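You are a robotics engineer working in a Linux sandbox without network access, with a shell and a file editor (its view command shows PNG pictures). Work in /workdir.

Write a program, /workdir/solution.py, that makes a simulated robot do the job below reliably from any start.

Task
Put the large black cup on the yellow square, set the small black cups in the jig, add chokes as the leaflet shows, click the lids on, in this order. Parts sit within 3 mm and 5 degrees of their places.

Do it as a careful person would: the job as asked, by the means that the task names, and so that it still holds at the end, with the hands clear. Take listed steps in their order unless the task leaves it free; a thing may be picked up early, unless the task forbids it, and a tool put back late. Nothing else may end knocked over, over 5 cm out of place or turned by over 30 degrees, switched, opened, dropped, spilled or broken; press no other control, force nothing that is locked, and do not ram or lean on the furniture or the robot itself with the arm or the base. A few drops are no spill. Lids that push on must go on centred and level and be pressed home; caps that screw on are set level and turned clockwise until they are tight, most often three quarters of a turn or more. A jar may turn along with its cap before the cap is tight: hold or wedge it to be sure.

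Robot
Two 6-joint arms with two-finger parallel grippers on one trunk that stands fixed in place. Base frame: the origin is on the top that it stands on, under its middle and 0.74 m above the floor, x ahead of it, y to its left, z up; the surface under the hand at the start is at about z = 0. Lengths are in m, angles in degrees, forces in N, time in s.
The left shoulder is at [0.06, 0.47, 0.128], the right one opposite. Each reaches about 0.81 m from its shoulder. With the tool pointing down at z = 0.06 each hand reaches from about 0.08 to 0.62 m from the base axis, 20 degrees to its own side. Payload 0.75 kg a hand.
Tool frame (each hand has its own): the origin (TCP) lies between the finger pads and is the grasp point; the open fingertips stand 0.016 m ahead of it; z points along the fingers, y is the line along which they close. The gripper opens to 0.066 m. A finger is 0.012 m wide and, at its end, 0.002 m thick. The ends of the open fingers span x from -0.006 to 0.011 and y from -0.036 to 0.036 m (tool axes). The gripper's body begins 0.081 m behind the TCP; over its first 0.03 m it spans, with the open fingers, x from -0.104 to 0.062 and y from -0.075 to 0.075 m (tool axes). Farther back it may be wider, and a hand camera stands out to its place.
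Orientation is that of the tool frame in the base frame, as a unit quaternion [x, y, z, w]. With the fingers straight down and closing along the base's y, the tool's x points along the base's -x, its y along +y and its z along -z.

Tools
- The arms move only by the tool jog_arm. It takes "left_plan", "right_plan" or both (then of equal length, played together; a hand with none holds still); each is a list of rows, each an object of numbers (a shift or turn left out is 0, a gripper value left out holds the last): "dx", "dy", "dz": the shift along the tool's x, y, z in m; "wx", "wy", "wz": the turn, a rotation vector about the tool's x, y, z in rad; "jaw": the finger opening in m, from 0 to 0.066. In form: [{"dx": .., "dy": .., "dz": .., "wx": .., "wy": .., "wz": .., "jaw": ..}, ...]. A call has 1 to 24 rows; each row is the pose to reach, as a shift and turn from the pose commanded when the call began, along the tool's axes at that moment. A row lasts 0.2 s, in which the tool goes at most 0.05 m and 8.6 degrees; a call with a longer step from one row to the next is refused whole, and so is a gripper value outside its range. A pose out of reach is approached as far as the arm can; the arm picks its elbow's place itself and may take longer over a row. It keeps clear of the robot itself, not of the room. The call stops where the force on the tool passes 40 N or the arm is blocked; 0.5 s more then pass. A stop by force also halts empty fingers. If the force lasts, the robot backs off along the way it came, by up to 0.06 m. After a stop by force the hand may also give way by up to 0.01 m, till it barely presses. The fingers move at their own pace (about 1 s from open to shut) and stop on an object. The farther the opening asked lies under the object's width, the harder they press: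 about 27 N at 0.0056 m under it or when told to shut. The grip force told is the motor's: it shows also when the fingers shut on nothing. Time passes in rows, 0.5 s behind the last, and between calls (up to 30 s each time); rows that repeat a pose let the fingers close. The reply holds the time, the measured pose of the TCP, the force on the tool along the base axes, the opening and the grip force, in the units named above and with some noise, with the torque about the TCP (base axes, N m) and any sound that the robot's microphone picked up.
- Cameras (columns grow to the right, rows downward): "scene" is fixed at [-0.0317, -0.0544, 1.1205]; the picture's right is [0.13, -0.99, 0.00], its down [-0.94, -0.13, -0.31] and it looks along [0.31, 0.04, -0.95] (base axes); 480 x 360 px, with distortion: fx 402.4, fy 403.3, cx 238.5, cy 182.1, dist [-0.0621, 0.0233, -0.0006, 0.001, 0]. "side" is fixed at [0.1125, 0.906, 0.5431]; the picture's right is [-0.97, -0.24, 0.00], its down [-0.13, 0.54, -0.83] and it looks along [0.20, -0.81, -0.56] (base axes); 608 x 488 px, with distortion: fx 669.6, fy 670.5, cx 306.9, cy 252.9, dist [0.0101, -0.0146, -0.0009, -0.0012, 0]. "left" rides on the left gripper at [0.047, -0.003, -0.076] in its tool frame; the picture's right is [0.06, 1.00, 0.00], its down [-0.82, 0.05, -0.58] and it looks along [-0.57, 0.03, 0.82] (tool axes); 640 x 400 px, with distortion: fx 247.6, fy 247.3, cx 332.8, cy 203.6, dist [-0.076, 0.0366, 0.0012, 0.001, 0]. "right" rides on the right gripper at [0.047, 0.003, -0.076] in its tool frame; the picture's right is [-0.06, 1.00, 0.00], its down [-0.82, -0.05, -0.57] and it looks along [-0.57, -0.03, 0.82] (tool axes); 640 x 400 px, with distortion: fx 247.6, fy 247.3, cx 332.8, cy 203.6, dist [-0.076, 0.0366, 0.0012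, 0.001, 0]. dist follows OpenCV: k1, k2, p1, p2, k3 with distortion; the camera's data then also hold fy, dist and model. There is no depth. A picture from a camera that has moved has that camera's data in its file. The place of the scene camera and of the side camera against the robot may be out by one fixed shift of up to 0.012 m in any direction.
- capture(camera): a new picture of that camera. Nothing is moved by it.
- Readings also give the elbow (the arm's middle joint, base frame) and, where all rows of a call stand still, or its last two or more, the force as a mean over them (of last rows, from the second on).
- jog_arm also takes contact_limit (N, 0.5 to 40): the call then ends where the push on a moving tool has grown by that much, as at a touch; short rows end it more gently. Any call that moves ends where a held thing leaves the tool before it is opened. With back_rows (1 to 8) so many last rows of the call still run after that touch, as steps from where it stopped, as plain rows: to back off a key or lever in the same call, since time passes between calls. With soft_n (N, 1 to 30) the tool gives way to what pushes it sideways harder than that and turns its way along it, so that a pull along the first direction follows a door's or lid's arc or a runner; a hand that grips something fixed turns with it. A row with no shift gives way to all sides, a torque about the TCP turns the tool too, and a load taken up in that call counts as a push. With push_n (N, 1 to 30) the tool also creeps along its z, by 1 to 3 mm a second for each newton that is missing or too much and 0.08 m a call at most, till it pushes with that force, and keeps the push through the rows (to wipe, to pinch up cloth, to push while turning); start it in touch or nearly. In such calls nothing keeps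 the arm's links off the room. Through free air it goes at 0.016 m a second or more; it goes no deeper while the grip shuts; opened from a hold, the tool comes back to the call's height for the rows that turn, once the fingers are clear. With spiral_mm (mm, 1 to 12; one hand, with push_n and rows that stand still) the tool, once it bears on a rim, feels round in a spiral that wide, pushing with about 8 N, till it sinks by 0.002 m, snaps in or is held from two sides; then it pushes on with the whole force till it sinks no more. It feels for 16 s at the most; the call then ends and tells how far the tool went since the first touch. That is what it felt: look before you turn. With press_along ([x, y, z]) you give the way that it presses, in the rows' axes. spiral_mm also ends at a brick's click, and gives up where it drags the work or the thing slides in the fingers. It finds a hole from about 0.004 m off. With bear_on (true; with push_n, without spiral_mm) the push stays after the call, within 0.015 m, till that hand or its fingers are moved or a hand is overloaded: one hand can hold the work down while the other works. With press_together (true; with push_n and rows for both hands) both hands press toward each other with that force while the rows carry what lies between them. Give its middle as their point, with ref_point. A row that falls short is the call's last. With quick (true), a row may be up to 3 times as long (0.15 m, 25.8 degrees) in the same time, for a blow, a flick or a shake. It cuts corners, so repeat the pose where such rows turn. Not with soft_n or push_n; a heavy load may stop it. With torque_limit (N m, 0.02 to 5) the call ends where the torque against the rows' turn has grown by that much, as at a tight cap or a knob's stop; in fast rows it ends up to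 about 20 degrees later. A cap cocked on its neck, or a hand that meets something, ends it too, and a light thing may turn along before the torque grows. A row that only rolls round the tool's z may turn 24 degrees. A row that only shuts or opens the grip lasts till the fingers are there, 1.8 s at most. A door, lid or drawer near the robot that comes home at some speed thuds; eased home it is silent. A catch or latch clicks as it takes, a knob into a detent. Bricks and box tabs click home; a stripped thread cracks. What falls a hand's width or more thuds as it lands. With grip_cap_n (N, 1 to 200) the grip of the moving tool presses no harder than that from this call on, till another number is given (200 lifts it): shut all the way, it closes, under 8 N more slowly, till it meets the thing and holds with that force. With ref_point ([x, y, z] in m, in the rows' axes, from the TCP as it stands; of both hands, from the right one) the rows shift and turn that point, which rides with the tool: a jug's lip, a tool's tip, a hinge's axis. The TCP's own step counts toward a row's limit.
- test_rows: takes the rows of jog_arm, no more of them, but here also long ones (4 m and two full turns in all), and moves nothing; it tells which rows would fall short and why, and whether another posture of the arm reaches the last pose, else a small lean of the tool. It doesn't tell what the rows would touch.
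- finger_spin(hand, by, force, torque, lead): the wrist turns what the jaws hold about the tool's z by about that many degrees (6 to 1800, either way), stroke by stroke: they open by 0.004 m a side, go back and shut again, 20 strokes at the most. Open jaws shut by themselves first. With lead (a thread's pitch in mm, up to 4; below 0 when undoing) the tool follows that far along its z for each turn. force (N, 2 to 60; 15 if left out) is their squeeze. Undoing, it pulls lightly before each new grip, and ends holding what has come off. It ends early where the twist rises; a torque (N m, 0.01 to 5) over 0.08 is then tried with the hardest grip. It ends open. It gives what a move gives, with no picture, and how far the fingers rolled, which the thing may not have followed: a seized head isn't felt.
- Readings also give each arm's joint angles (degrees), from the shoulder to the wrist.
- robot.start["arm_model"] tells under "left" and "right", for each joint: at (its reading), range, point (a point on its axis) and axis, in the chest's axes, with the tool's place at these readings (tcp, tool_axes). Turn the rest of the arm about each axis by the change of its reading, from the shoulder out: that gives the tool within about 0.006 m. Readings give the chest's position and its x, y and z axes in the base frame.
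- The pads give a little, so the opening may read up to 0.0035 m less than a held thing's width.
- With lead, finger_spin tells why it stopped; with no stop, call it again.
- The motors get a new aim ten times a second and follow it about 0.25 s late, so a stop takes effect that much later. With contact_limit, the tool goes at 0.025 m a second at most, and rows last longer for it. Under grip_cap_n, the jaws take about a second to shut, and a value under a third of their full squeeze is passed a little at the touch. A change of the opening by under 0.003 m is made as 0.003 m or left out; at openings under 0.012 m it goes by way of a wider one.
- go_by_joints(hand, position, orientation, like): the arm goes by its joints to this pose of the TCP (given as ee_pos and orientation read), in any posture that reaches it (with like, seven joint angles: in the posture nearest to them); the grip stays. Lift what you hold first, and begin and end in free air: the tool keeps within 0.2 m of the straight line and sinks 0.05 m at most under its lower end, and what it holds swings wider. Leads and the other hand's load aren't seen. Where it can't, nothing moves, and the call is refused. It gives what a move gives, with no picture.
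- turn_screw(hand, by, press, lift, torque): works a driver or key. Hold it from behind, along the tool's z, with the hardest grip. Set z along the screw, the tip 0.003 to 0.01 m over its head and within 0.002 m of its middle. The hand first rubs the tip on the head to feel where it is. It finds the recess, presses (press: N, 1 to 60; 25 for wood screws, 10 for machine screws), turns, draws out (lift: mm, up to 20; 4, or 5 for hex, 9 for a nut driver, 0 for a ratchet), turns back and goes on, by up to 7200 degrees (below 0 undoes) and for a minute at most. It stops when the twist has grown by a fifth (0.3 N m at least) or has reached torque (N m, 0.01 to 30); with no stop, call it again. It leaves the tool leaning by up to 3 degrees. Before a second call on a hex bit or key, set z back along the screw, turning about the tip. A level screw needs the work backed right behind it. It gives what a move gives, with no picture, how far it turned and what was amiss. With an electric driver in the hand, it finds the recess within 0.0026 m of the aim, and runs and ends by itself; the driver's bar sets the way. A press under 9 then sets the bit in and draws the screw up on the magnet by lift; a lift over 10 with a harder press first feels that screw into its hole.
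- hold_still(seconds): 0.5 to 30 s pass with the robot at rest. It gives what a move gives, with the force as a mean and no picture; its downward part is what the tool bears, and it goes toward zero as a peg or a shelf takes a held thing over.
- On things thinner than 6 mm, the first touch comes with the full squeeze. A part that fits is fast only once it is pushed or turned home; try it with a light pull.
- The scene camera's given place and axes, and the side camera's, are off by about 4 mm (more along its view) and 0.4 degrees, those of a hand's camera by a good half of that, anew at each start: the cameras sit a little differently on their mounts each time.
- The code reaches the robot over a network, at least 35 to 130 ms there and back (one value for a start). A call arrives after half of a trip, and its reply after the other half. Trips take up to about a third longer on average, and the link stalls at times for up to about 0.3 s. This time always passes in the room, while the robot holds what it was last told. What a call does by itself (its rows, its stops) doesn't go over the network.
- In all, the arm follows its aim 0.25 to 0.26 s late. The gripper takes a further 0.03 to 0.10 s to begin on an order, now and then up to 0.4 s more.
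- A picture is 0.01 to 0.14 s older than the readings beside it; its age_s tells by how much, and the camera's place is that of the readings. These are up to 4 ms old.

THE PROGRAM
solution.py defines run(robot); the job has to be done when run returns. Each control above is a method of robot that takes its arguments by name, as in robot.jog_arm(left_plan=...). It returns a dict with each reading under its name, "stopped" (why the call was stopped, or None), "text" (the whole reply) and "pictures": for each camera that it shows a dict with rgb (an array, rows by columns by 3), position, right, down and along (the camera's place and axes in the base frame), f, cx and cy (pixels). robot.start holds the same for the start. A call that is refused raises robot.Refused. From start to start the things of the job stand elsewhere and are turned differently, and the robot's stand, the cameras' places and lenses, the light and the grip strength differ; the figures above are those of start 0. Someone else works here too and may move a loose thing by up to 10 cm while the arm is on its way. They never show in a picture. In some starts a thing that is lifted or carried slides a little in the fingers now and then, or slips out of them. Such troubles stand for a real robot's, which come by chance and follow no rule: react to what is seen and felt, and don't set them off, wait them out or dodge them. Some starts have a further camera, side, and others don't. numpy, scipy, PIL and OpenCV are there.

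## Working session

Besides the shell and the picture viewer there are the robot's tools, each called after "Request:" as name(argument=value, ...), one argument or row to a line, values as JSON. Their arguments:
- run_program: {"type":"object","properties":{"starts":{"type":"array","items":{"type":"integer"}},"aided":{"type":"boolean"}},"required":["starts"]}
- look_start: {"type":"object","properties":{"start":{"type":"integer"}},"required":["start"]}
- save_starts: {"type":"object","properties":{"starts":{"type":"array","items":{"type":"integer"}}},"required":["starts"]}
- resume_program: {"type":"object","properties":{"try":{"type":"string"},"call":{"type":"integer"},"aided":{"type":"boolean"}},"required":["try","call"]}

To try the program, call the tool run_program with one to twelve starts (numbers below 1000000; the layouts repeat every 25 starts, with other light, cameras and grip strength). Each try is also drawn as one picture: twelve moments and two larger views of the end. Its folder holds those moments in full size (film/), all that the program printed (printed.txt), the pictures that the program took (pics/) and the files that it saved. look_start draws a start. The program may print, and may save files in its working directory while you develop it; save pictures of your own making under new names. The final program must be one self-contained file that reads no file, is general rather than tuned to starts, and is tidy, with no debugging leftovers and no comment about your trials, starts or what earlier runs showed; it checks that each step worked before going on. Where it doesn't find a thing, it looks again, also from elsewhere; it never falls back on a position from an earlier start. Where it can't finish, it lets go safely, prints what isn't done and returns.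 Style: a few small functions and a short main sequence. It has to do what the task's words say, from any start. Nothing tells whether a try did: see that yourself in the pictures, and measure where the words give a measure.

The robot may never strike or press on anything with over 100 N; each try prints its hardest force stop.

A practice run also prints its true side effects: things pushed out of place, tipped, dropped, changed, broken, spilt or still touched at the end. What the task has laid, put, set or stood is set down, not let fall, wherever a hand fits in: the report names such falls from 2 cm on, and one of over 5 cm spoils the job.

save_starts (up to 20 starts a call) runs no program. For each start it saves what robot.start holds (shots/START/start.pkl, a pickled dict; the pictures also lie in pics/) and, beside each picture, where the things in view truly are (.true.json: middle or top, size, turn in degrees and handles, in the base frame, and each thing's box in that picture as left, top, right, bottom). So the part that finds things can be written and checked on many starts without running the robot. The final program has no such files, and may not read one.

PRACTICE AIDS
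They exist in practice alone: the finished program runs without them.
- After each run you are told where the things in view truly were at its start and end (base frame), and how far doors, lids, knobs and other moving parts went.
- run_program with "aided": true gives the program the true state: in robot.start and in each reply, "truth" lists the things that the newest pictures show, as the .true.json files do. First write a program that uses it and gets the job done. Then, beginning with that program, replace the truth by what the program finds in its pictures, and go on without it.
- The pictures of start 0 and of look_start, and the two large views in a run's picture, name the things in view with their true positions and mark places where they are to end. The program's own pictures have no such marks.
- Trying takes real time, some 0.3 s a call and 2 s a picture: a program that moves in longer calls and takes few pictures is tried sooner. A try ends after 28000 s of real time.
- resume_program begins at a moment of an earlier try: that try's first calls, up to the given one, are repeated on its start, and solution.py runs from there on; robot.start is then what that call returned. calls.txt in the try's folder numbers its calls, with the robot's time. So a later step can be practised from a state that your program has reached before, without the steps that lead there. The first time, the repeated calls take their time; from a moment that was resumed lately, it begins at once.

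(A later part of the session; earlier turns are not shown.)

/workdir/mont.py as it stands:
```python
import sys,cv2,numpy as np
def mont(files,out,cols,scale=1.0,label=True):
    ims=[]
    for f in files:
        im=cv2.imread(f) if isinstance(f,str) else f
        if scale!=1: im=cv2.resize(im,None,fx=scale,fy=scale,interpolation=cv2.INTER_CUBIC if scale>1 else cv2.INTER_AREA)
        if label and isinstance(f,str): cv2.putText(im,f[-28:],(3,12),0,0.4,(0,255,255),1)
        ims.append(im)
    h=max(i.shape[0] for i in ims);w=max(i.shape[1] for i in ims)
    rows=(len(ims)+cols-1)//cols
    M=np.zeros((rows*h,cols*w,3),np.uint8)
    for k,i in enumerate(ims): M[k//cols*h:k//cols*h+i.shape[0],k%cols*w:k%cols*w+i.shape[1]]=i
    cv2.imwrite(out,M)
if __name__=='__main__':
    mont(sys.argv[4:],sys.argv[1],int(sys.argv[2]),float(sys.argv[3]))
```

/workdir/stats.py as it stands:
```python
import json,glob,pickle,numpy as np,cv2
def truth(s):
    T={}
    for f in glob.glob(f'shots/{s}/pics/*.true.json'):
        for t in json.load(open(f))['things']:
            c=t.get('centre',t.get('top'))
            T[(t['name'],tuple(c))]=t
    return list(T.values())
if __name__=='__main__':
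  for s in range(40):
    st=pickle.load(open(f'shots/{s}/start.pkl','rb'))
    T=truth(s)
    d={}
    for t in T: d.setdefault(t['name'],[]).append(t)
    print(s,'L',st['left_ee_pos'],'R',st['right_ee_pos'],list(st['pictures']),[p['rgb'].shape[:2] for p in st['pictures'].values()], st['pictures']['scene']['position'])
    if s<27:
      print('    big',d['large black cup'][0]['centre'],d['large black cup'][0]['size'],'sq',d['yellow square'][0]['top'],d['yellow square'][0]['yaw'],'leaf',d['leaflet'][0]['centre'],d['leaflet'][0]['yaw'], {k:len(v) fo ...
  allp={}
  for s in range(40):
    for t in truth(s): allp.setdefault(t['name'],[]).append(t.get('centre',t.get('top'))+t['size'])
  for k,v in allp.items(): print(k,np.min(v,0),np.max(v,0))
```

Request:
run_program(
  starts=[0],
  aided=true,
)

```text
start 0: the program ran to its end; ended at 32 s after 28 calls; force stops 0; side effects: none; picture: runs/003_start0/film.png
truly, at the start (base frame, m): large black cup middle [0.419, -0.251, 0.063], turned 44.0 degrees; yellow square top [0.396, -0.38, 0.0], turned -90.0 degrees; small black cup middle [0.308, 0.164, 0.018], turned 111.0 degrees; red choke middle [0.213, 0.456, 0.011], turned 98.0 degrees; small black cup middle [0.137, 0.255, 0.018], turned -170.0 degrees; blue choke middle [0.464, 0.246, 0.011], turned -92.0 degrees; small black cup middle [0.134, -0.121, 0.018], turned -160.0 degrees; yellow choke middle [0.18, 0.104, 0.011], turned -144.0 degrees; small black cup middle [0.342, 0.341, 0.018], turned -46.0 degrees; green choke middle [0.035, 0.112, 0.011], turned 83.0 degrees; cream lid middle [0.168, -0.246, 0.012], turned -180.0 degrees; cream lid middle [0.452, -0.056, 0.012], turned -148.0 degrees; cream lid middle [0.251,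 -0.445, 0.012], turned 66.0 degrees; cream lid middle [0.262, -0.356, 0.012], turned -32.0 degrees; leaflet middle [0.62, 0.116, 0.133], turned -91.0 degrees
truly, at the end (base frame, m): large black cup middle [0.419, -0.251, 0.063], turned 44.0 degrees; yellow square top [0.396, -0.38, 0.0], turned -90.0 degrees; small black cup middle [0.308, 0.164, 0.018], turned 111.0 degrees; red choke middle [0.213, 0.456, 0.011], turned 98.0 degrees; small black cup middle [0.137, 0.255, 0.018], turned -170.0 degrees; blue choke middle [0.464, 0.246, 0.011], turned -92.0 degrees; small black cup middle [0.134, -0.121, 0.018], turned -160.0 degrees; yellow choke middle [0.18, 0.104, 0.011], turned -144.0 degrees; small black cup middle [0.342, 0.341, 0.018], turned -46.0 degrees; green choke middle [0.035, 0.112, 0.011], turned 83.0 degrees; cream lid middle [0.168, -0.246, 0.012], turned -180.0 degrees; cream lid middle [0.452, -0.056, 0.012], turned -148.0 degrees; cream lid middle [0.251, -0.445, 0.012], turned 66.0 degrees; cream lid middle [0.262, -0.356, 0.012], turned -32.0 degrees; masking tape middle [0.606, -0.47, 0.013], turned -90.0 degrees
0.0
right_joint angles: [-19.2, -18.8, 0.0, 96.5, 1.1, 102.9, 1.0]
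right_elbow: [0.0223, -0.4569, 0.431]
right joints allow a turn about the tool's z of: [170.0, -170.0]
chest position: [-0.0001, -0.0001, 0.128]
chest axes: [[1.0, 0.0, 0.0], [0.0, 1.0, 0.0], [0.0, 0.0, 1.0]]
dict_keys(['stopped', 'text', 'clock', 'left_ee_pos', 'left_orientation', 'left_wrist_force', 'left_mean force', 'left_torque', 'left_width', 'left_grasp_force', 'left_joint angles', 'left_elbow', 'right_ee_pos', 'right_orientation', 'right_wrist_force', 'right_mean force', 'right_torque', 'right_width', 'right_grasp_force', 'right_joint angles', 'right_elbow', "right joints allow a turn about the tool's z of", 'chest position', 'chest axes', 'truth', 'pictures'])
left go [0.33  0.116 0.25 ] err [-1.1  2.2  0.6] [-0.1  0.1 -0.1] F [-5.6, 8.1, -4.0] None [] 0.61
cap left 2 0.61
taken dict_keys(['stopped', 'text', 'taken', 'truth', 'pictures'])
left go [0.4   0.116 0.22 ] err [-1.2 -1.2  5.9] [-0.5 -0.2 -0.5] F [-0.2, 0.4, 2.1] None [] 0.61
cap left 4 0.73
left go [ 0.27 -0.05  0.15] err [ 3.1  0.5 -1.3] [ 0.8 -0.5 -0.3] F [-3.2, 7.9, -1.4] None [] 0.95
cap left 6 0.63
left go [ 0.25 -0.05  0.08] err [  2.9   0.  -11.7] [ 1.1 -0.1  0. ] F [6.1, -16.5, -0.1] None [] 1.01
cap left 8 0.59
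left go [0.308 0.164 0.12 ] err [-0.3 -1.2 -2.1] [0.5 0.1 0.2] F [4.7, -7.2, -0.4] None [] 1.1
cap left 10 0.71
left go [0.308 0.164 0.075] err [ 0.5 -2.2  6.3] [-0.5 -0.5  0.2] F [0.1, -2.2, 2.6] None [] 0.62
cap left 12 0.61
left go [0.18  0.104 0.09 ] err [ 1.2  4.2 -5.1] [1.  0.  0.1] F [0.0, 1.6, -3.8] None [] 1.04
left go [0.18  0.104 0.055] err [ 3.  -2.2  4.9] [-0.6 -0.6  0.1] F [0.8, -1.2, 3.2] None [] 0.53
cap left 15 0.71
left go [0.18  0.104 0.2  ] err [ 1.9  1.9 -6.3] [ 1.3 -0.1  0.3] F [0.5, -0.4, -4.5] None [] 0.92
left go [0.3  0.55 0.3 ] err [-2.7 -1.4 -4.4] [-1.3  0.2  0.3] F [-4.8, -2.4, -5.0] None [] 1.87
cap scene 18 0.47
cap side 19 0.61
right go [ 0.168 -0.246  0.25 ] err [-1.2 -3.3 -1.9] [-0.3 -0.2 -0.1] F [-2.0, -5.0, -4.4] None [] 1.64
right go [ 0.168 -0.246  0.06 ] err [1.1 0.9 4. ] [ 0.6 -0.8  0.1] F [-0.5, 0.9, 3.2] None [] 0.96
cap right 22 0.63
right go [ 0.13  -0.246  0.055] err [3.1 2.2 2.5] [ 0.6 -0.6 -0.1] F [1.4, 2.0, 1.3] None [] 0.68
cap right 24 0.78
right go [ 0.2   -0.246  0.25 ] err [-1.6 -3.1  0.3] [ 0.1 -0.1  0.1] F [-4.2, -3.5, -4.3] None [] 1.03
right go [ 0.38 -0.25  0.22] err [-1.9 -2.7  1.1] [0.3 0.5 0. ] F [-7.3, -4.7, -3.1] None [] 1.03
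cap right 27 0.65
```

```bash
cd /workdir; ls -R runs/003_start0 | head -80; head -c 5000 runs/003_start0/printed.txt; cat runs/003_start0/calls.txt | cut -c1-200 | head
```

```text
runs/003_start0:
calls.txt
film
film.png
log.pkl
pics
printed.txt
solution.py

runs/003_start0/film:
00_0s.png
01_6s.png
02_6s.png
03_12s.png
04_12s.png
05_18s.png
06_18s.png
07_21s.png
08_21s.png
09_28s.png
10_28s.png
11_32s.png

runs/003_start0/pics:
000_left.json
000_left.png
000_right.json
000_right.png
000_scene.json
000_scene.png
000_side.json
000_side.png
003_left.json
003_left.png
006_left.json
006_left.png
008_left.json
008_left.png
010_left.json
010_left.png
013_left.json
013_left.png
015_left.json
015_left.png
018_left.json
018_left.png
022_scene.json
022_scene.png
023_side.json
023_side.png
026_right.json
026_right.png
029_right.json
029_right.png
032_right.json
032_right.png
/workdir/runs/003_start0 ['.link', 'solution.py', 'printed.txt', 'pics'] ['Refused', 'start']
[{'name': 'large black cup', 'centre': [0.419, -0.251, 0.063], 'size': [0.13, 0.13, 0.125], 'yaw': 44.0, 'tilt': 0, 'foot_top_z': [0.0, 0.125]}, {'name': 'yellow square', 'top': [0.396, -0.38, 0.0], 'size': [0.18, 0.18], 'yaw': -90.0}, {'name': 'small black cup', 'centre': [0.308, 0.164, 0.018], 'size': [0.052, 0.052, 0.036], 'yaw': 111.0, 'tilt': 0, 'foot_top_z': [0.0, 0.036]}, {'name': 'red choke', 'centre': [0.213, 0.456, 0.011], 'size': [0.043, 0.043, 0.022], 'yaw': 98.0, 'tilt': 0, 'foot_top_z': [0.0, 0.022]}, {'name': 'small black cup', 'centre': [0.137, 0.255, 0.018], 'size': [0.052, 0.052, 0.036], 'yaw': -170.0, 'tilt': 0, 'foot_top_z': [0.0, 0.036]}, {'name': 'blue choke', 'centre': [0.464, 0.246, 0.011], 'size': [0.043, 0.043, 0.022], 'yaw': -92.0, 'tilt': 0, 'foot_top_z': [0.0, 0.022]}, {'name': 'small black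 cup', 'centre': [0.134, -0.121, 0.018], 'size': [0.052, 0.052, 0.036], 'yaw': -160.0, 'tilt': 0, 'foot_top_z': [0.0, 0.036]}, {'name': 'yellow choke', 'centre': [0.18, 0.104, 0.011], 'size': [0.043, 0.043, 0.022], 'yaw': -144.0, 'tilt': 0, 'foot_top_z': [0.0, 0.022]}, {'name': 'small black cup', 'centre': [0.342, 0.341, 0.018], 'size': [0.052, 0.052, 0.036], 'yaw': -46.0, 'tilt': 0, 'foot_top_z': [0.0, 0.036]}, {'name': 'green choke', 'centre': [0.035, 0.112, 0.011], 'size': [0.043, 0.043, 0.022], 'yaw': 83.0, 'tilt': 0, 'foot_top_z': [0.0, 0.022]}, {'name': 'cream lid', 'centre': [0.168, -0.246, 0.012], 'size': [0.052, 0.052, 0.023], 'yaw': -180.0, 'tilt': 0, 'foot_top_z': [0.0, 0.023]}, {'name': 'cream lid', 'centre': [0.452, -0.056, 0.012], 'size': [0.052, 0.052, 0.023], 'yaw': -148.0, 'tilt': 0, 'foot_top_z': [0.0, 0.023]}, {'name': 'cream lid', 'centre': [0.251, -0.445, 0.012], 'size': [0.052, 0.052, 0.023], 'yaw': 66.0, 'tilt': 0, 'foot_top_z': [0.0, 0.023]}, {'name': 'cream lid', 'centre': [0.262, -0.356, 0.012], 'size': [0.052, 0.052, 0.023], 'yaw': -32.0, 'tilt': 0, 'foot_top_z': [0.0, 0.023]}, {'name': 'leaflet', 'centre': [0.62, 0.116, 0.133], 'size': [0.42, 0.193, 0.265], 'yaw': -91.0, 'tilt': 0, 'foot_top_z': [0.0, 0.265]}]
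right go [ 0.3  -0.55  0.3 ] err [-2.   1.4 -4.6] [1.2 0.3 0.1] F [-4.8, 1.7, -4.3] None [] 1.36
clock: 3.0
left_ee_pos: [0.3221, 0.1442, 0.2129]
left_orientation: [0.003, 1.0, 0.008, -0.007]
left_wrist_force: [-1.0, 1.7, -0.7]
left_mean force: [-1.23, 1.56, -0.81]
left_torque: [-0.05, -0.07, -0.03]
left_width: 0.066
left_grasp_force: 0.1
left_joint angles: [51.2, 12.4, 0.0, 76.8, 0.0, 92.1, 50.8]
left_elbow: [0.1369, 0.3749, 0.408]
right_ee_pos: [0.298, -0.5486, 0.2954]
right_orientation: [0.173, 0.985, 0.01, -0.004]
right_wrist_force: [-4.8, 1.7, -4.3]
right_mean force: [-4.23, 1.49, -5.26]
right_torque: [-0.02, -0.06, -0.1]
right_width: 0.066
right_grasp_force: 0.0
right_joint angles: [-19.2, -18.8, 0.0, 96.5, 1.1, 102.9, 1.0]
right_elbow: [0.0223, -0.4569, 0.431]
right joints allow a turn about the tool's z of: [170.0, -170.0]
chest position: [-0.0001, -0.0001, 0.128]
chest axes: [[1.0, 0.0, 0.0], [0.0, 1.0, 0.0], [0.0, 0.0, 1.0]]
dict_keys(['stopped', 'text', 'clock', 'left_ee_pos', 'left_orientation', 'left_wrist_force', 'left_mean force', 'left_torque', 'left_width', 'left_grasp_force', 'left_joint angles', 'left_elbow', 'right_ee_pos', 'right_orientation', 'right_wrist_force', 'right_mean force', 'right_torque', 'right_width', 'right_grasp_force', 'right_joint angles', 'right_elbow', "right joints allow a turn about the tool's z of", 'chest position', 'chest axes', 'truth', 'pictures'])
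left go [0.33  0.116 0.25 ] err [-1.1  2.2  0.6] [-0.1  0.1 -0.1] F [-5.6, 8.1, -4.0] None [] 0.61
cap left 2 0.61
taken dict_keys(['stopped', 'text', 'taken', 'truth', 'pictures'])
left go [0.4   0.116 0.22 ] err [-1.2 -1.2  5.9] [-0.5 -0.2 -0.5] F [-0.2, 0.4, 2.1] None [] 0.61
cap left 4 0.73
left go [ 0.27 -0.05  0.15] err [ 3.1  0.5 -1.3] [ 0.8 -0.5 -0.3] F [-3.2, 7.9, -1.4] None [] 0.95
cap left 6 0.63
left go [ 0.25 -0.05  0.08] err [  2.9   0.  -11.7] [ 1.1 -0.1  0. ] F [6.1, -16.5, -0.1] None [] 1.01
cap left 8 0.59
left go [0.308 0.164 0.12 ] err [-0.3 -1.2 -2.1] [0.5 0.1 0.2] F [4.7, -7.2, -0.4] None [] 1.1
cap left 10 0.71
left go [0.308 0.164 0.075] err [ 0.5 -2.2  6.3] [-0.5 -0.5  0.2] F [0.1, -2.2, 2.6] None [] 0.62
cap left 12 0.61
left go [0.18  0.104 0.09 ] err [ 1.2  4.2 -5.1] [1.  0.  0.1] F [0.0, 1.6, -3.8] None [] 1.04
left go [0.18  0.104 0.055] err [ 3.  -2.2  4.9] [-0.6 -0.6  0.1] F [0.8, -1.2, 3.2] None [] 0.53
cap left 15 0.71
left go [0.18  0.104 0.2  ] err [ 1.9  1.9 -6.3] [ 1.3 -0.1  0.3] F [0.5, -0.4, -4.5] None [] 0.92
left go [0.3  0.55 0.3 ] err [-2.7 -1.4 -4.4] [-1.3  0.2  0.3] F [-4.8, -2.4, -5.0] None [] 1.87
cap scene 18 0.47
cap side 19 0.61
right go [ 0.168 -0.246  0.25 ] err [-1.2 -3.3 -1.9] [-0.3 -0.2 -0.1] F [-2.0, -5.0, -4.4] None [] 1.64
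right go [ 0.168 -0.246  0.06 ] err [1.1 0.9 4. ] [ 0.6 -0.8  0.1] F [-0.5, 0.9, 3.2] None [] 0.961 3.0 s jog_arm
2 4.3 s jog_arm
3 4.4 s capture
4 5.8 s jog_arm
5 5.8 s capture
6 8.0 s jog_arm
7 8.1 s capture
8 9.5 s jog_arm
9 9.5 s capture
10 11.7 s jog_arm
```

```bash
cd /workdir; P=runs/003_start0/pics; python mont.py v/a.png 2 1.5 $P/003_left.png $P/006_left.png $P/008_left.png $P/010_left.png;  python mont.py v/b.png 2 1.5 $P/013_left.png $P/015_left.png $P/018_left.png $P/026_right.png $P/029_right.png $P/032_right.png; python mont.py v/c.png 1 2.5 $P/023_side.png
```

```text
(no output)
```

View /workdir/v/a.png

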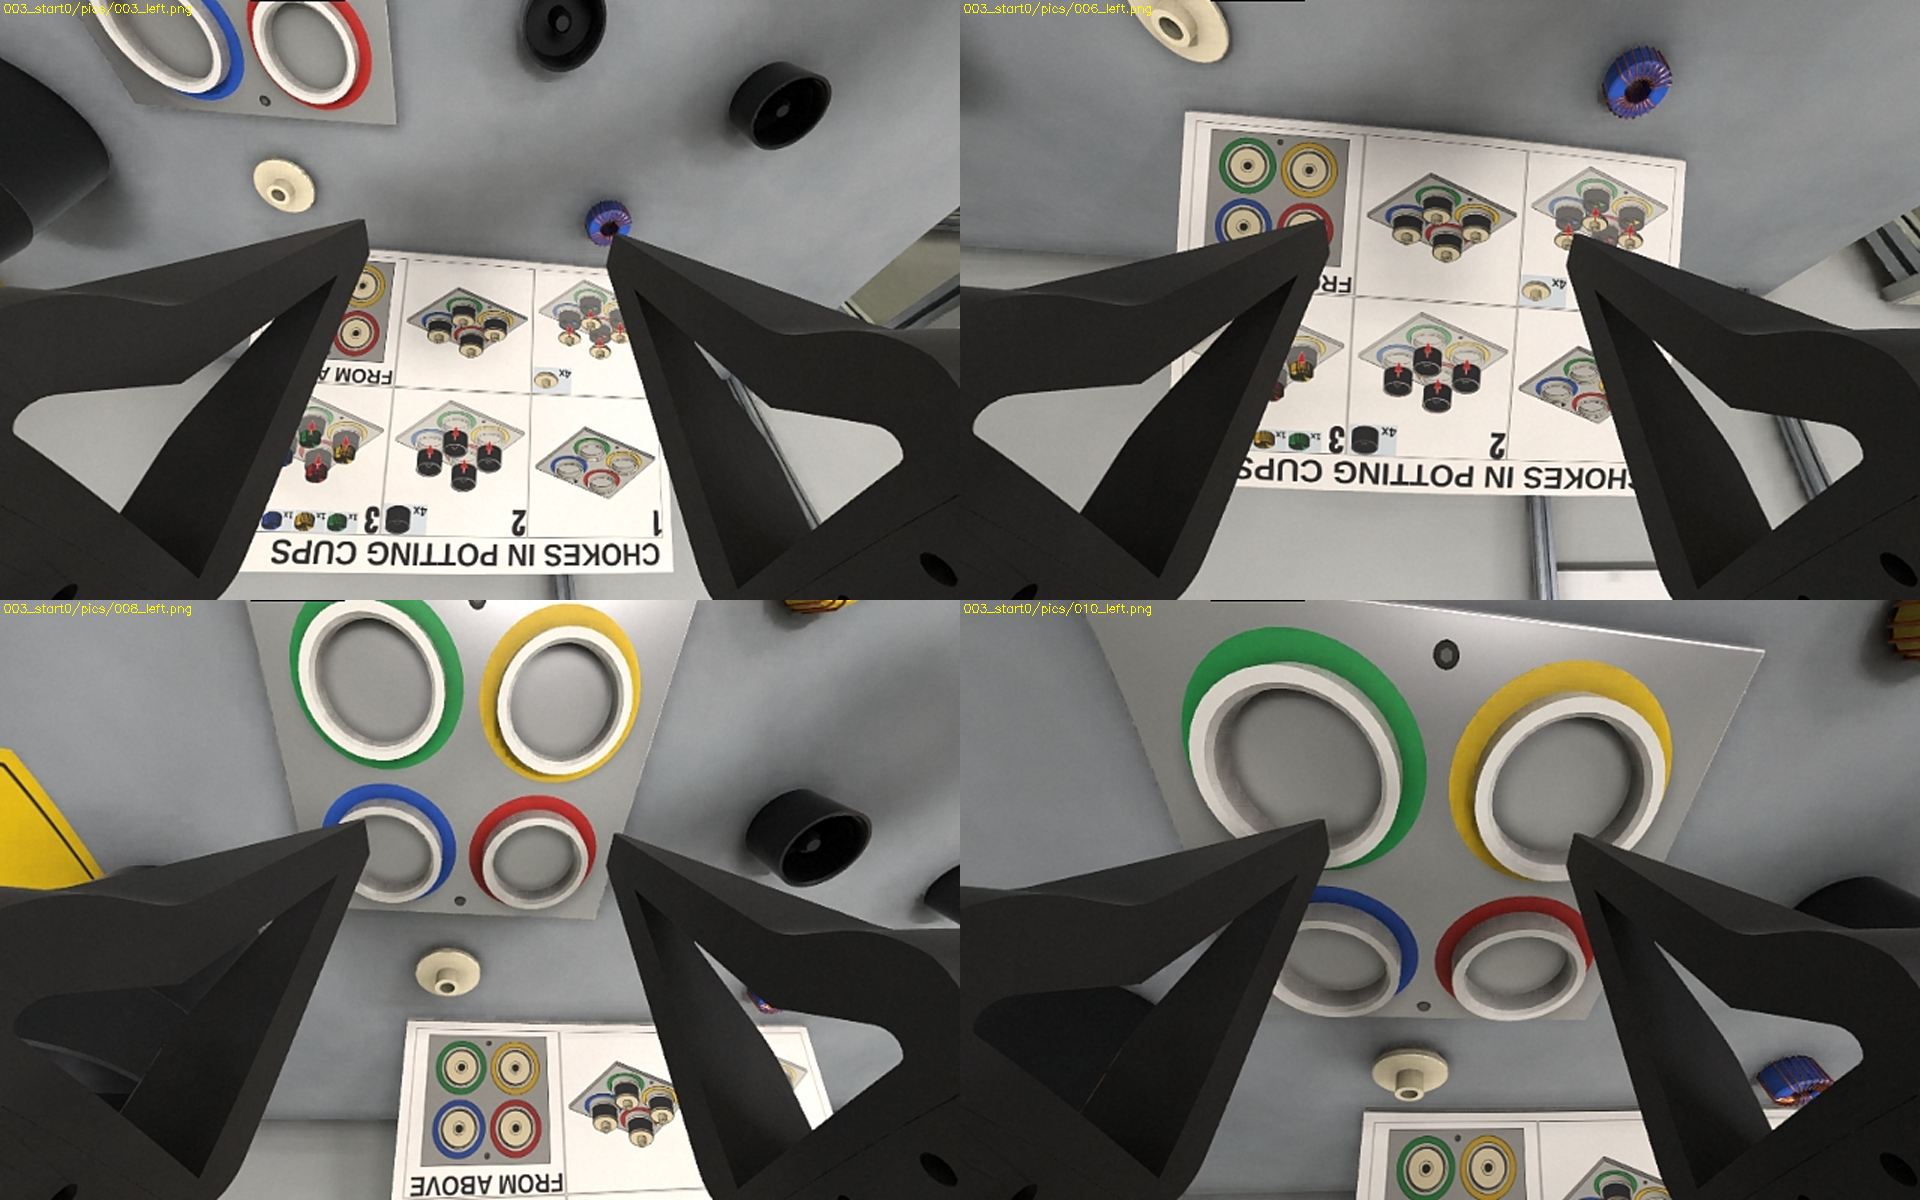

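View /workdir/v/b.png

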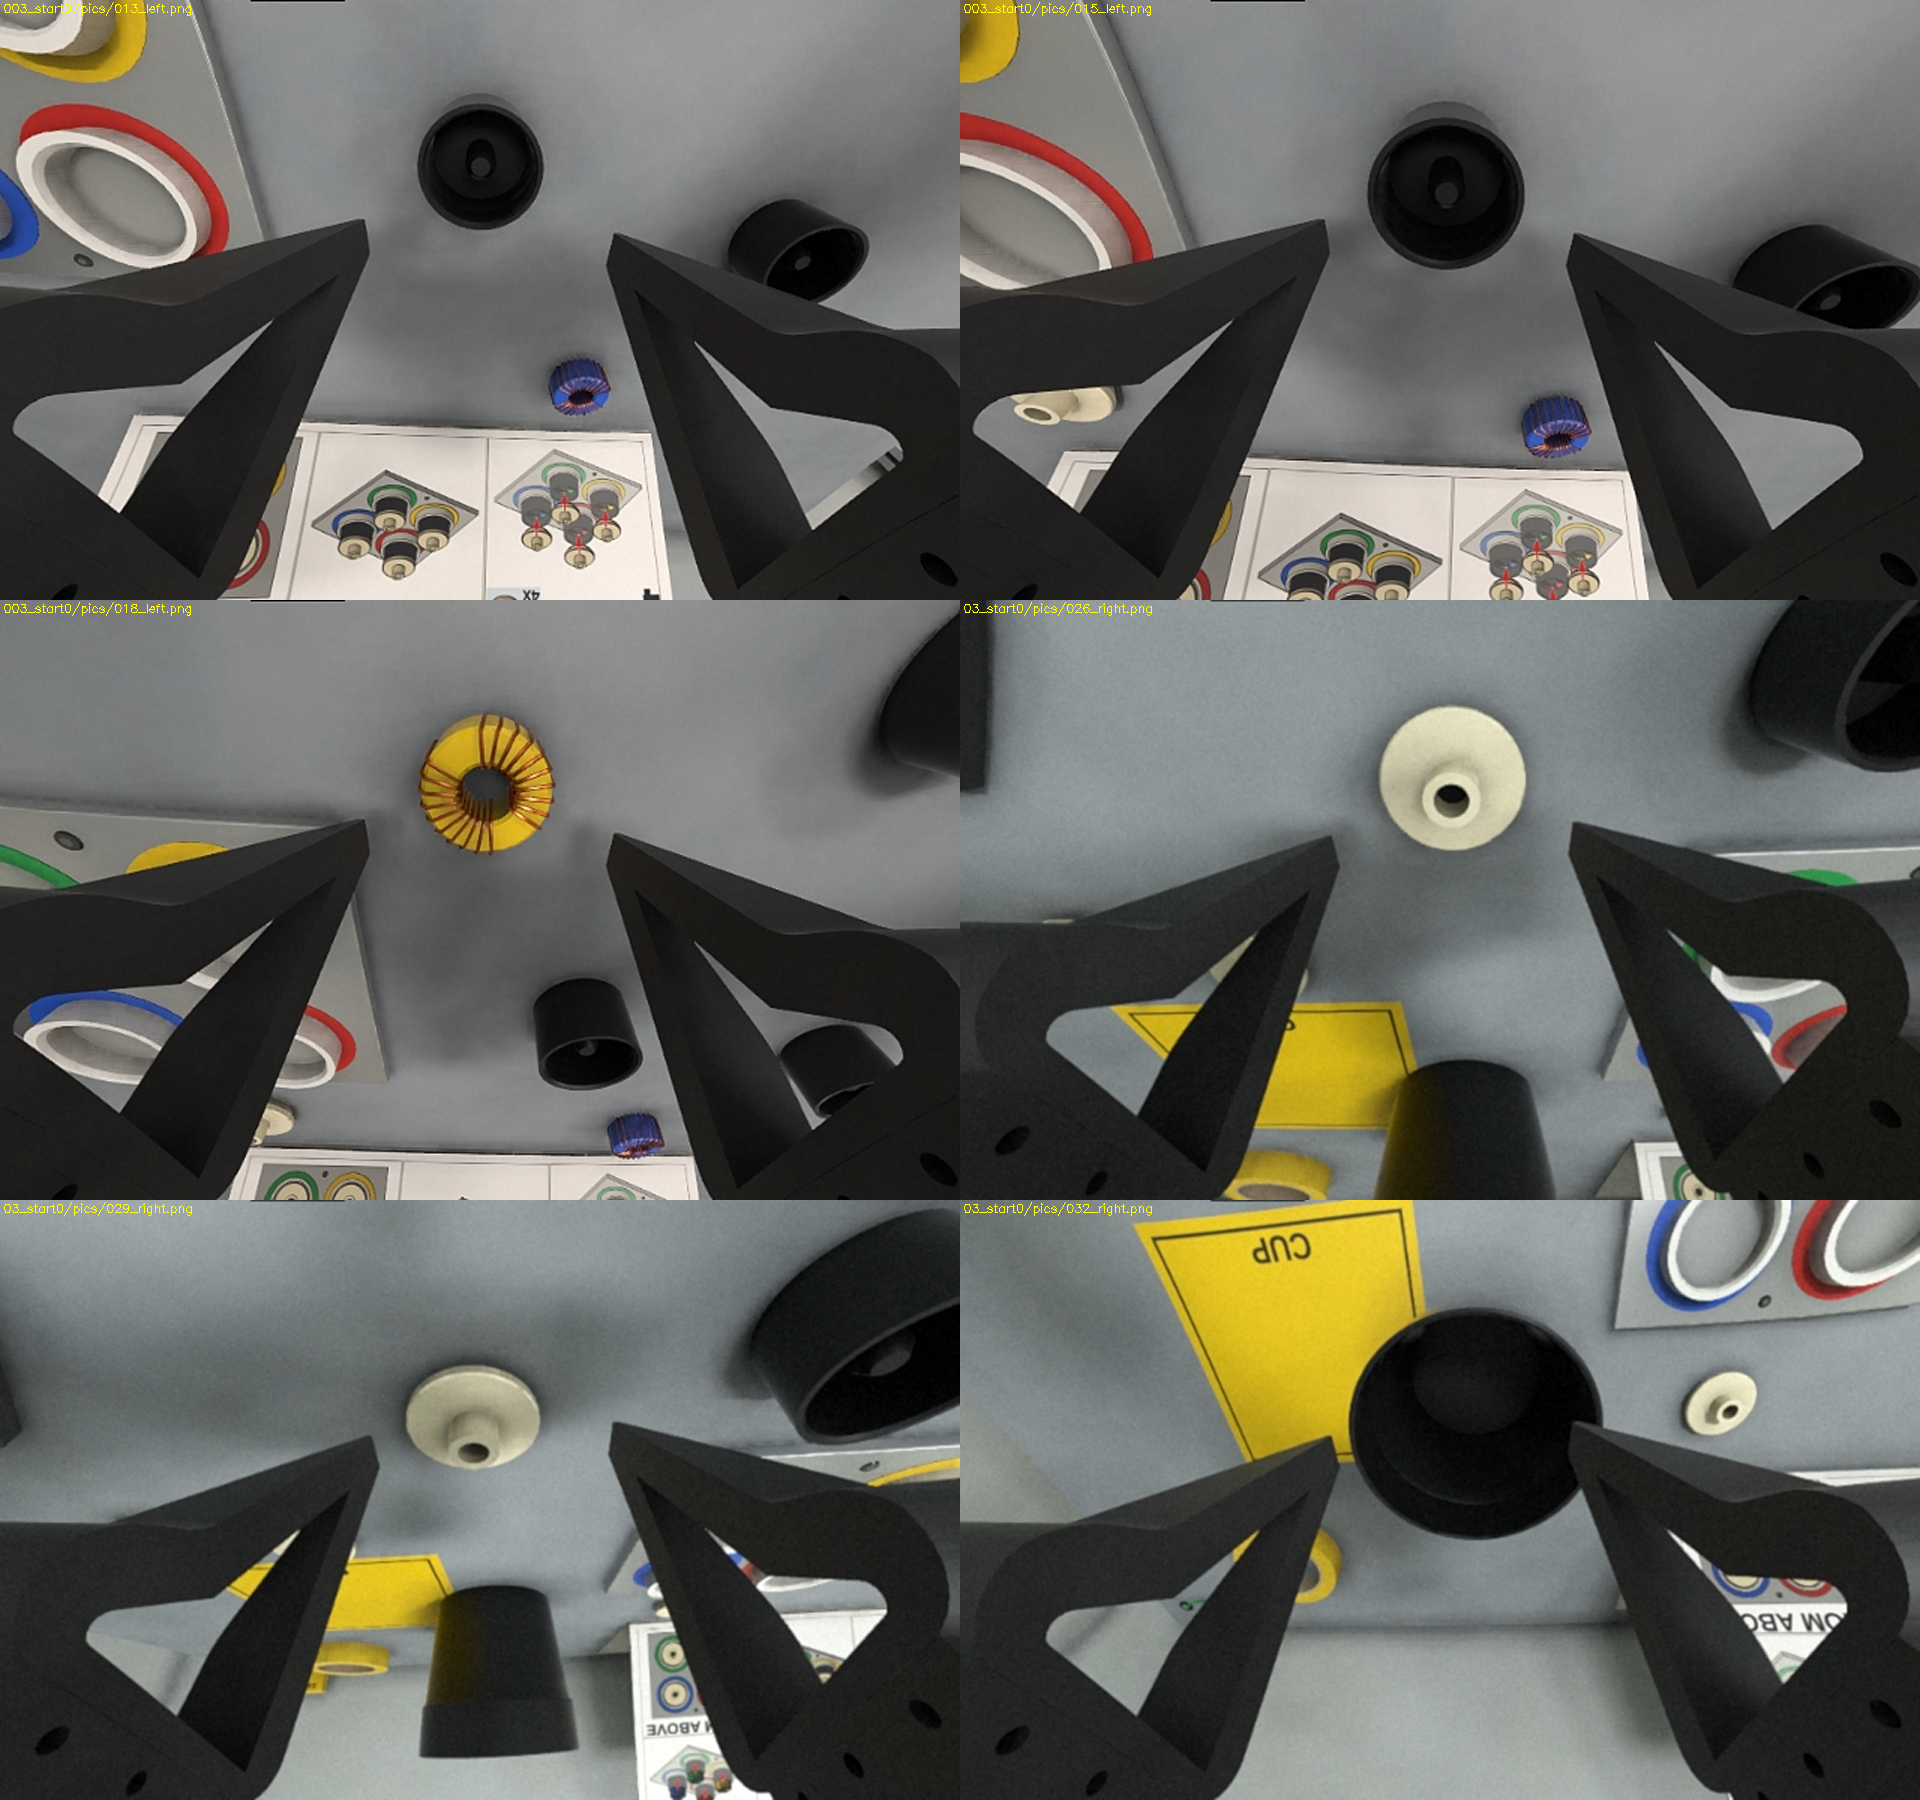

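View /workdir/v/c.png

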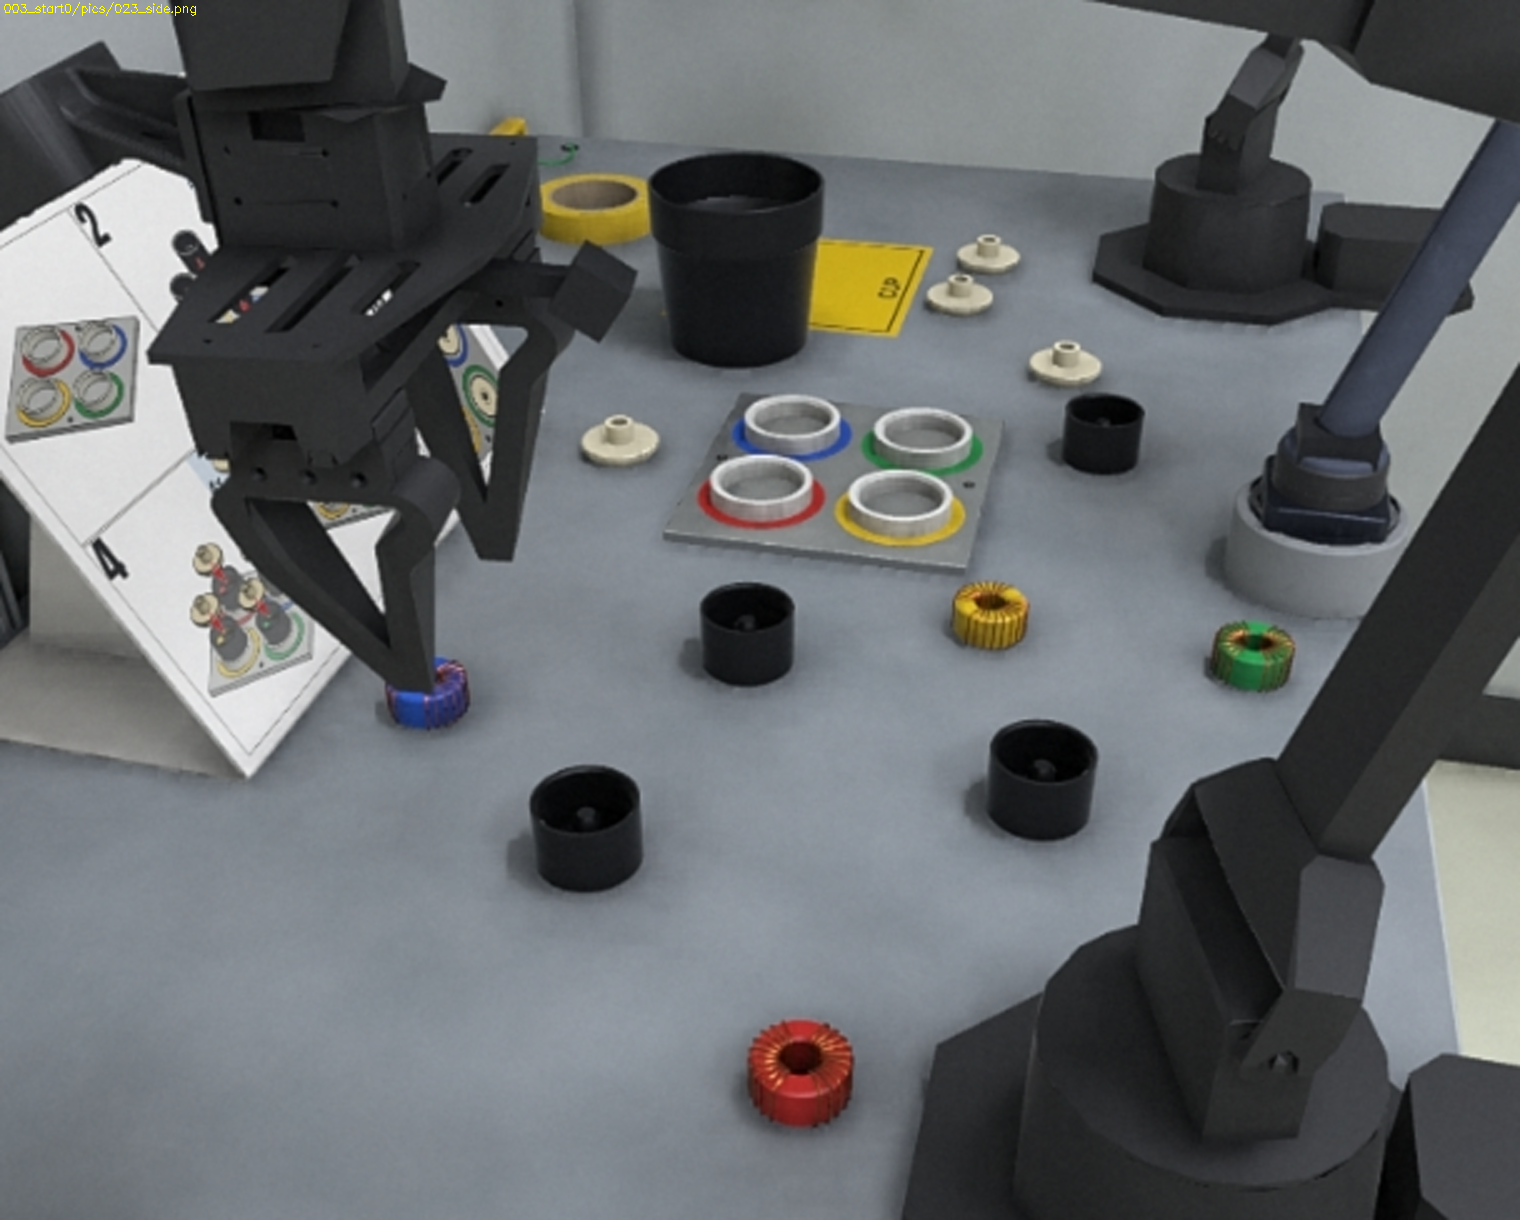

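```bash
cd /workdir; cat > t2.py <<'E'
import pickle,numpy as np
from scipy.spatial.transform import Rotation as Rot
np.set_printoptions(precision=4,suppress=True)
def fk(m,q):
    R=np.eye(3);t=np.zeros(3);pts=[];axs=[]
    for j in [0,1,3,4,5,6]:
        a=np.array(m['axis'][j]);a/=np.linalg.norm(a);p=np.array(m['point'][j])
        pts.append(R@p+t);axs.append(R@a)
        r=Rot.from_rotvec(a*np.radians(q[j]-m['at'][j])).as_matrix()
        t=t+R@(p-r@p);R=R@r
    return R@np.array(m['tool_axes']).T,R@np.array(m['tcp'])+t,np.array(pts),np.array(axs)
for s in [0,1,6]:
    st=pickle.load(open(f'shots/{s}/start.pkl','rb'))
    print(st['chest position'],st['chest axes'])
    for side in ['left','right']:
        R,t,pts,axs=fk(st['arm_model'][side],np.zeros(7))
        print(s,side);print(np.c_[pts,axs]);print(R,t)
        p=st['pictures'][side]
        Rt=Rot.from_quat(st[side+'_orientation']).as_matrix()
        print('cam',Rt.T@(p['position']-st[side+'_ee_pos']),(Rt.T@np.array([p['right'],p['down'],p['along']]).T).T.ravel(),p['f'],p['cx'],p['cy'])
from stats import truth
for s in range(25):
    T=truth(s);sq=np.array([t['top'] for t in T if t['name']=='yellow square'][0])
    print(s,sorted([round(float(np.linalg.norm(np.array(t['centre'][:2])-sq[:2])),3) for t in T if t['name'] in('cream lid','small black cup')])[:3])
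E
python t2.py
```

```text
[-0.0001, -0.0001, 0.128] [[1.0, 0.0004, 0.0], [-0.0004, 1.0, 0.0], [0.0, 0.0, 1.0]]
0 left
[[ 0.06    0.47   -0.048   0.      0.     -1.    ]
 [ 0.06    0.47   -0.     -0.      1.      0.    ]
 [ 0.1196  0.47    0.3    -0.      1.     -0.    ]
 [ 0.1195  0.47    0.5     0.0001  0.     -1.    ]
 [ 0.1195  0.47    0.6    -0.      1.     -0.    ]
 [ 0.1195  0.47    0.7047  0.0001 -0.0001 -1.    ]]
[[ 1.      0.0009 -0.0009]
 [-0.0009  1.      0.0001]
 [ 0.0009 -0.0001  1.    ]] [0.1194 0.47   0.7997]
cam [ 0.0467 -0.0036 -0.074 ] [ 0.0606  0.9982  0.0008 -0.8156  0.0501 -0.5764 -0.5754  0.0343  0.8172] 247.6 332.8 203.6
0 right
[[ 0.06   -0.47   -0.048   0.      0.      1.    ]
 [ 0.06   -0.47    0.      0.0001  1.      0.    ]
 [ 0.1195 -0.47    0.3     0.0001  1.     -0.    ]
 [ 0.1195 -0.47    0.5     0.      0.0001  1.    ]
 [ 0.1195 -0.47    0.6     0.0001  1.     -0.    ]
 [ 0.1195 -0.47    0.7047  0.0001  0.      1.    ]]
[[ 1.     -0.0007 -0.0007]
 [ 0.0006  1.      0.    ]
 [ 0.0006 -0.      1.    ]] [ 0.1194 -0.4699  0.7997]
cam [ 0.0465  0.002  -0.0753] [-0.059   0.9983  0.0013 -0.8166 -0.0475 -0.5752 -0.5741 -0.0351  0.818 ] 247.6 332.8 203.6
[-0.0002, -0.0, 0.128] [[1.0, 0.0004, 0.0], [-0.0004, 1.0, 0.0], [0.0, 0.0, 1.0]]
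1 left
[[ 0.06    0.47   -0.048   0.      0.     -1.    ]
 [ 0.06    0.47   -0.      0.0001  1.      0.    ]
 [ 0.1196  0.47    0.3     0.0001  1.     -0.    ]
 [ 0.1196  0.47    0.5    -0.     -0.     -1.    ]
 [ 0.1196  0.47    0.6001  0.0002  1.     -0.    ]
 [ 0.1197  0.47    0.7048  0.0001 -0.     -1.    ]]
[[ 1.      0.001  -0.0009]
 [-0.001   1.      0.    ]
 [ 0.0009 -0.0001  1.    ]] [0.1196 0.47   0.7998]
cam [ 0.0454 -0.0025 -0.0732] [ 0.0575  0.9984 -0.0008 -0.8176  0.0466 -0.5739 -0.573   0.0337  0.8188] 247.6 332.8 203.6
1 right
[[ 0.06   -0.47   -0.048   0.      0.      1.    ]
 [ 0.06   -0.47    0.      0.      1.      0.    ]
 [ 0.1195 -0.47    0.3     0.      1.      0.    ]
 [ 0.1195 -0.47    0.5    -0.0001  0.      1.    ]
 [ 0.1195 -0.47    0.6001  0.0001  1.      0.    ]
 [ 0.1195 -0.47    0.7048 -0.0001 -0.      1.    ]]
[[ 1.     -0.0008 -0.0009]
 [ 0.0007  1.     -0.    ]
 [ 0.0008  0.0001  1.    ]] [ 0.1194 -0.47    0.7998]
cam [ 0.046   0.0033 -0.0749] [-0.0602  0.9981 -0.0007 -0.8166 -0.0497 -0.575  -0.574  -0.034   0.8181] 247.6 332.8 203.6
[0.0001, -0.0001, 0.128] [[1.0, 0.0, 0.0], [0.0, 1.0, 0.0], [0.0, 0.0, 1.0]]
6 left
[[ 0.06    0.47   -0.048   0.      0.     -1.    ]
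 [ 0.06    0.47   -0.      0.      1.      0.    ]
 [ 0.1195  0.47    0.3001  0.      1.      0.    ]
 [ 0.1196  0.47    0.5001 -0.      0.     -1.    ]
 [ 0.1196  0.47    0.6001  0.0001  1.      0.    ]
 [ 0.1196  0.47    0.7048 -0.0001  0.     -1.    ]]
[[ 1.      0.0009 -0.0007]
 [-0.0008  1.     -0.    ]
 [ 0.0007 -0.      1.    ]] [0.1196 0.47   0.7998]
cam [ 0.0466 -0.0042 -0.0729] [ 0.0602  0.9982 -0.0001 -0.8164  0.0492 -0.5755 -0.5744  0.0347  0.8178] 247.6 332.8 203.6
6 right
[[ 0.06   -0.47   -0.048   0.      0.      1.    ]
 [ 0.06   -0.47    0.      0.0001  1.      0.    ]
 [ 0.1196 -0.47    0.3     0.0001  1.     -0.    ]
 [ 0.1197 -0.47    0.4999  0.     -0.      1.    ]
 [ 0.1196 -0.47    0.6     0.0001  1.      0.    ]
 [ 0.1197 -0.47    0.7047 -0.      0.0001  1.    ]]
[[ 1.     -0.0007 -0.0007]
 [ 0.0007  1.      0.0001]
 [ 0.0007 -0.      1.    ]] [ 0.1196 -0.47    0.7997]
cam [ 0.0465  0.0019 -0.0749] [-0.0599  0.9983  0.0001 -0.8157 -0.049  -0.5765 -0.5754 -0.0346  0.8171] 247.6 332.8 203.6
0 [0.136, 0.159, 0.264]
1 [0.126, 0.138, 0.22]
2 [0.161, 0.179, 0.284]
3 [0.14, 0.141, 0.146]
4 [0.111, 0.166, 0.217]
5 [0.138, 0.185, 0.225]
6 [0.151, 0.155, 0.173]
7 [0.143, 0.176, 0.23]
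8 [0.181, 0.192, 0.215]
9 [0.132, 0.152, 0.197]
10 [0.146, 0.186, 0.193]
11 [0.121, 0.166, 0.361]
12 [0.113, 0.154, 0.169]
13 [0.159, 0.218, 0.237]
14 [0.155, 0.168, 0.246]
15 [0.144, 0.188, 0.288]
16 [0.147, 0.223, 0.263]
17 [0.177, 0.217, 0.328]
18 [0.171, 0.181, 0.216]
19 [0.135, 0.172, 0.259]
20 [0.239, 0.312, 0.35]
21 [0.168, 0.219, 0.347]
22 [0.176, 0.19, 0.301]
23 [0.139, 0.205, 0.219]
24 [0.128, 0.131, 0.238]
```

```bash
cd /workdir; cat > t3.py <<'E'
import pickle,numpy as np,cv2
from mont import mont
for side in ['left','right']:
    ims=[]
    for s in range(12):
        st=pickle.load(open(f'shots/{s}/start.pkl','rb'))
        im=st['pictures'][side]['rgb'][...,::-1]
        ims.append(np.hstack([im[135:185,220:270],im[135:185,390:440]]))
    mont(ims,f'v/{side}.png',4,4)
mont(['v/left.png','v/right.png'],'v/a.png',1)
E
python t3.py
```

```text
(no output)
```

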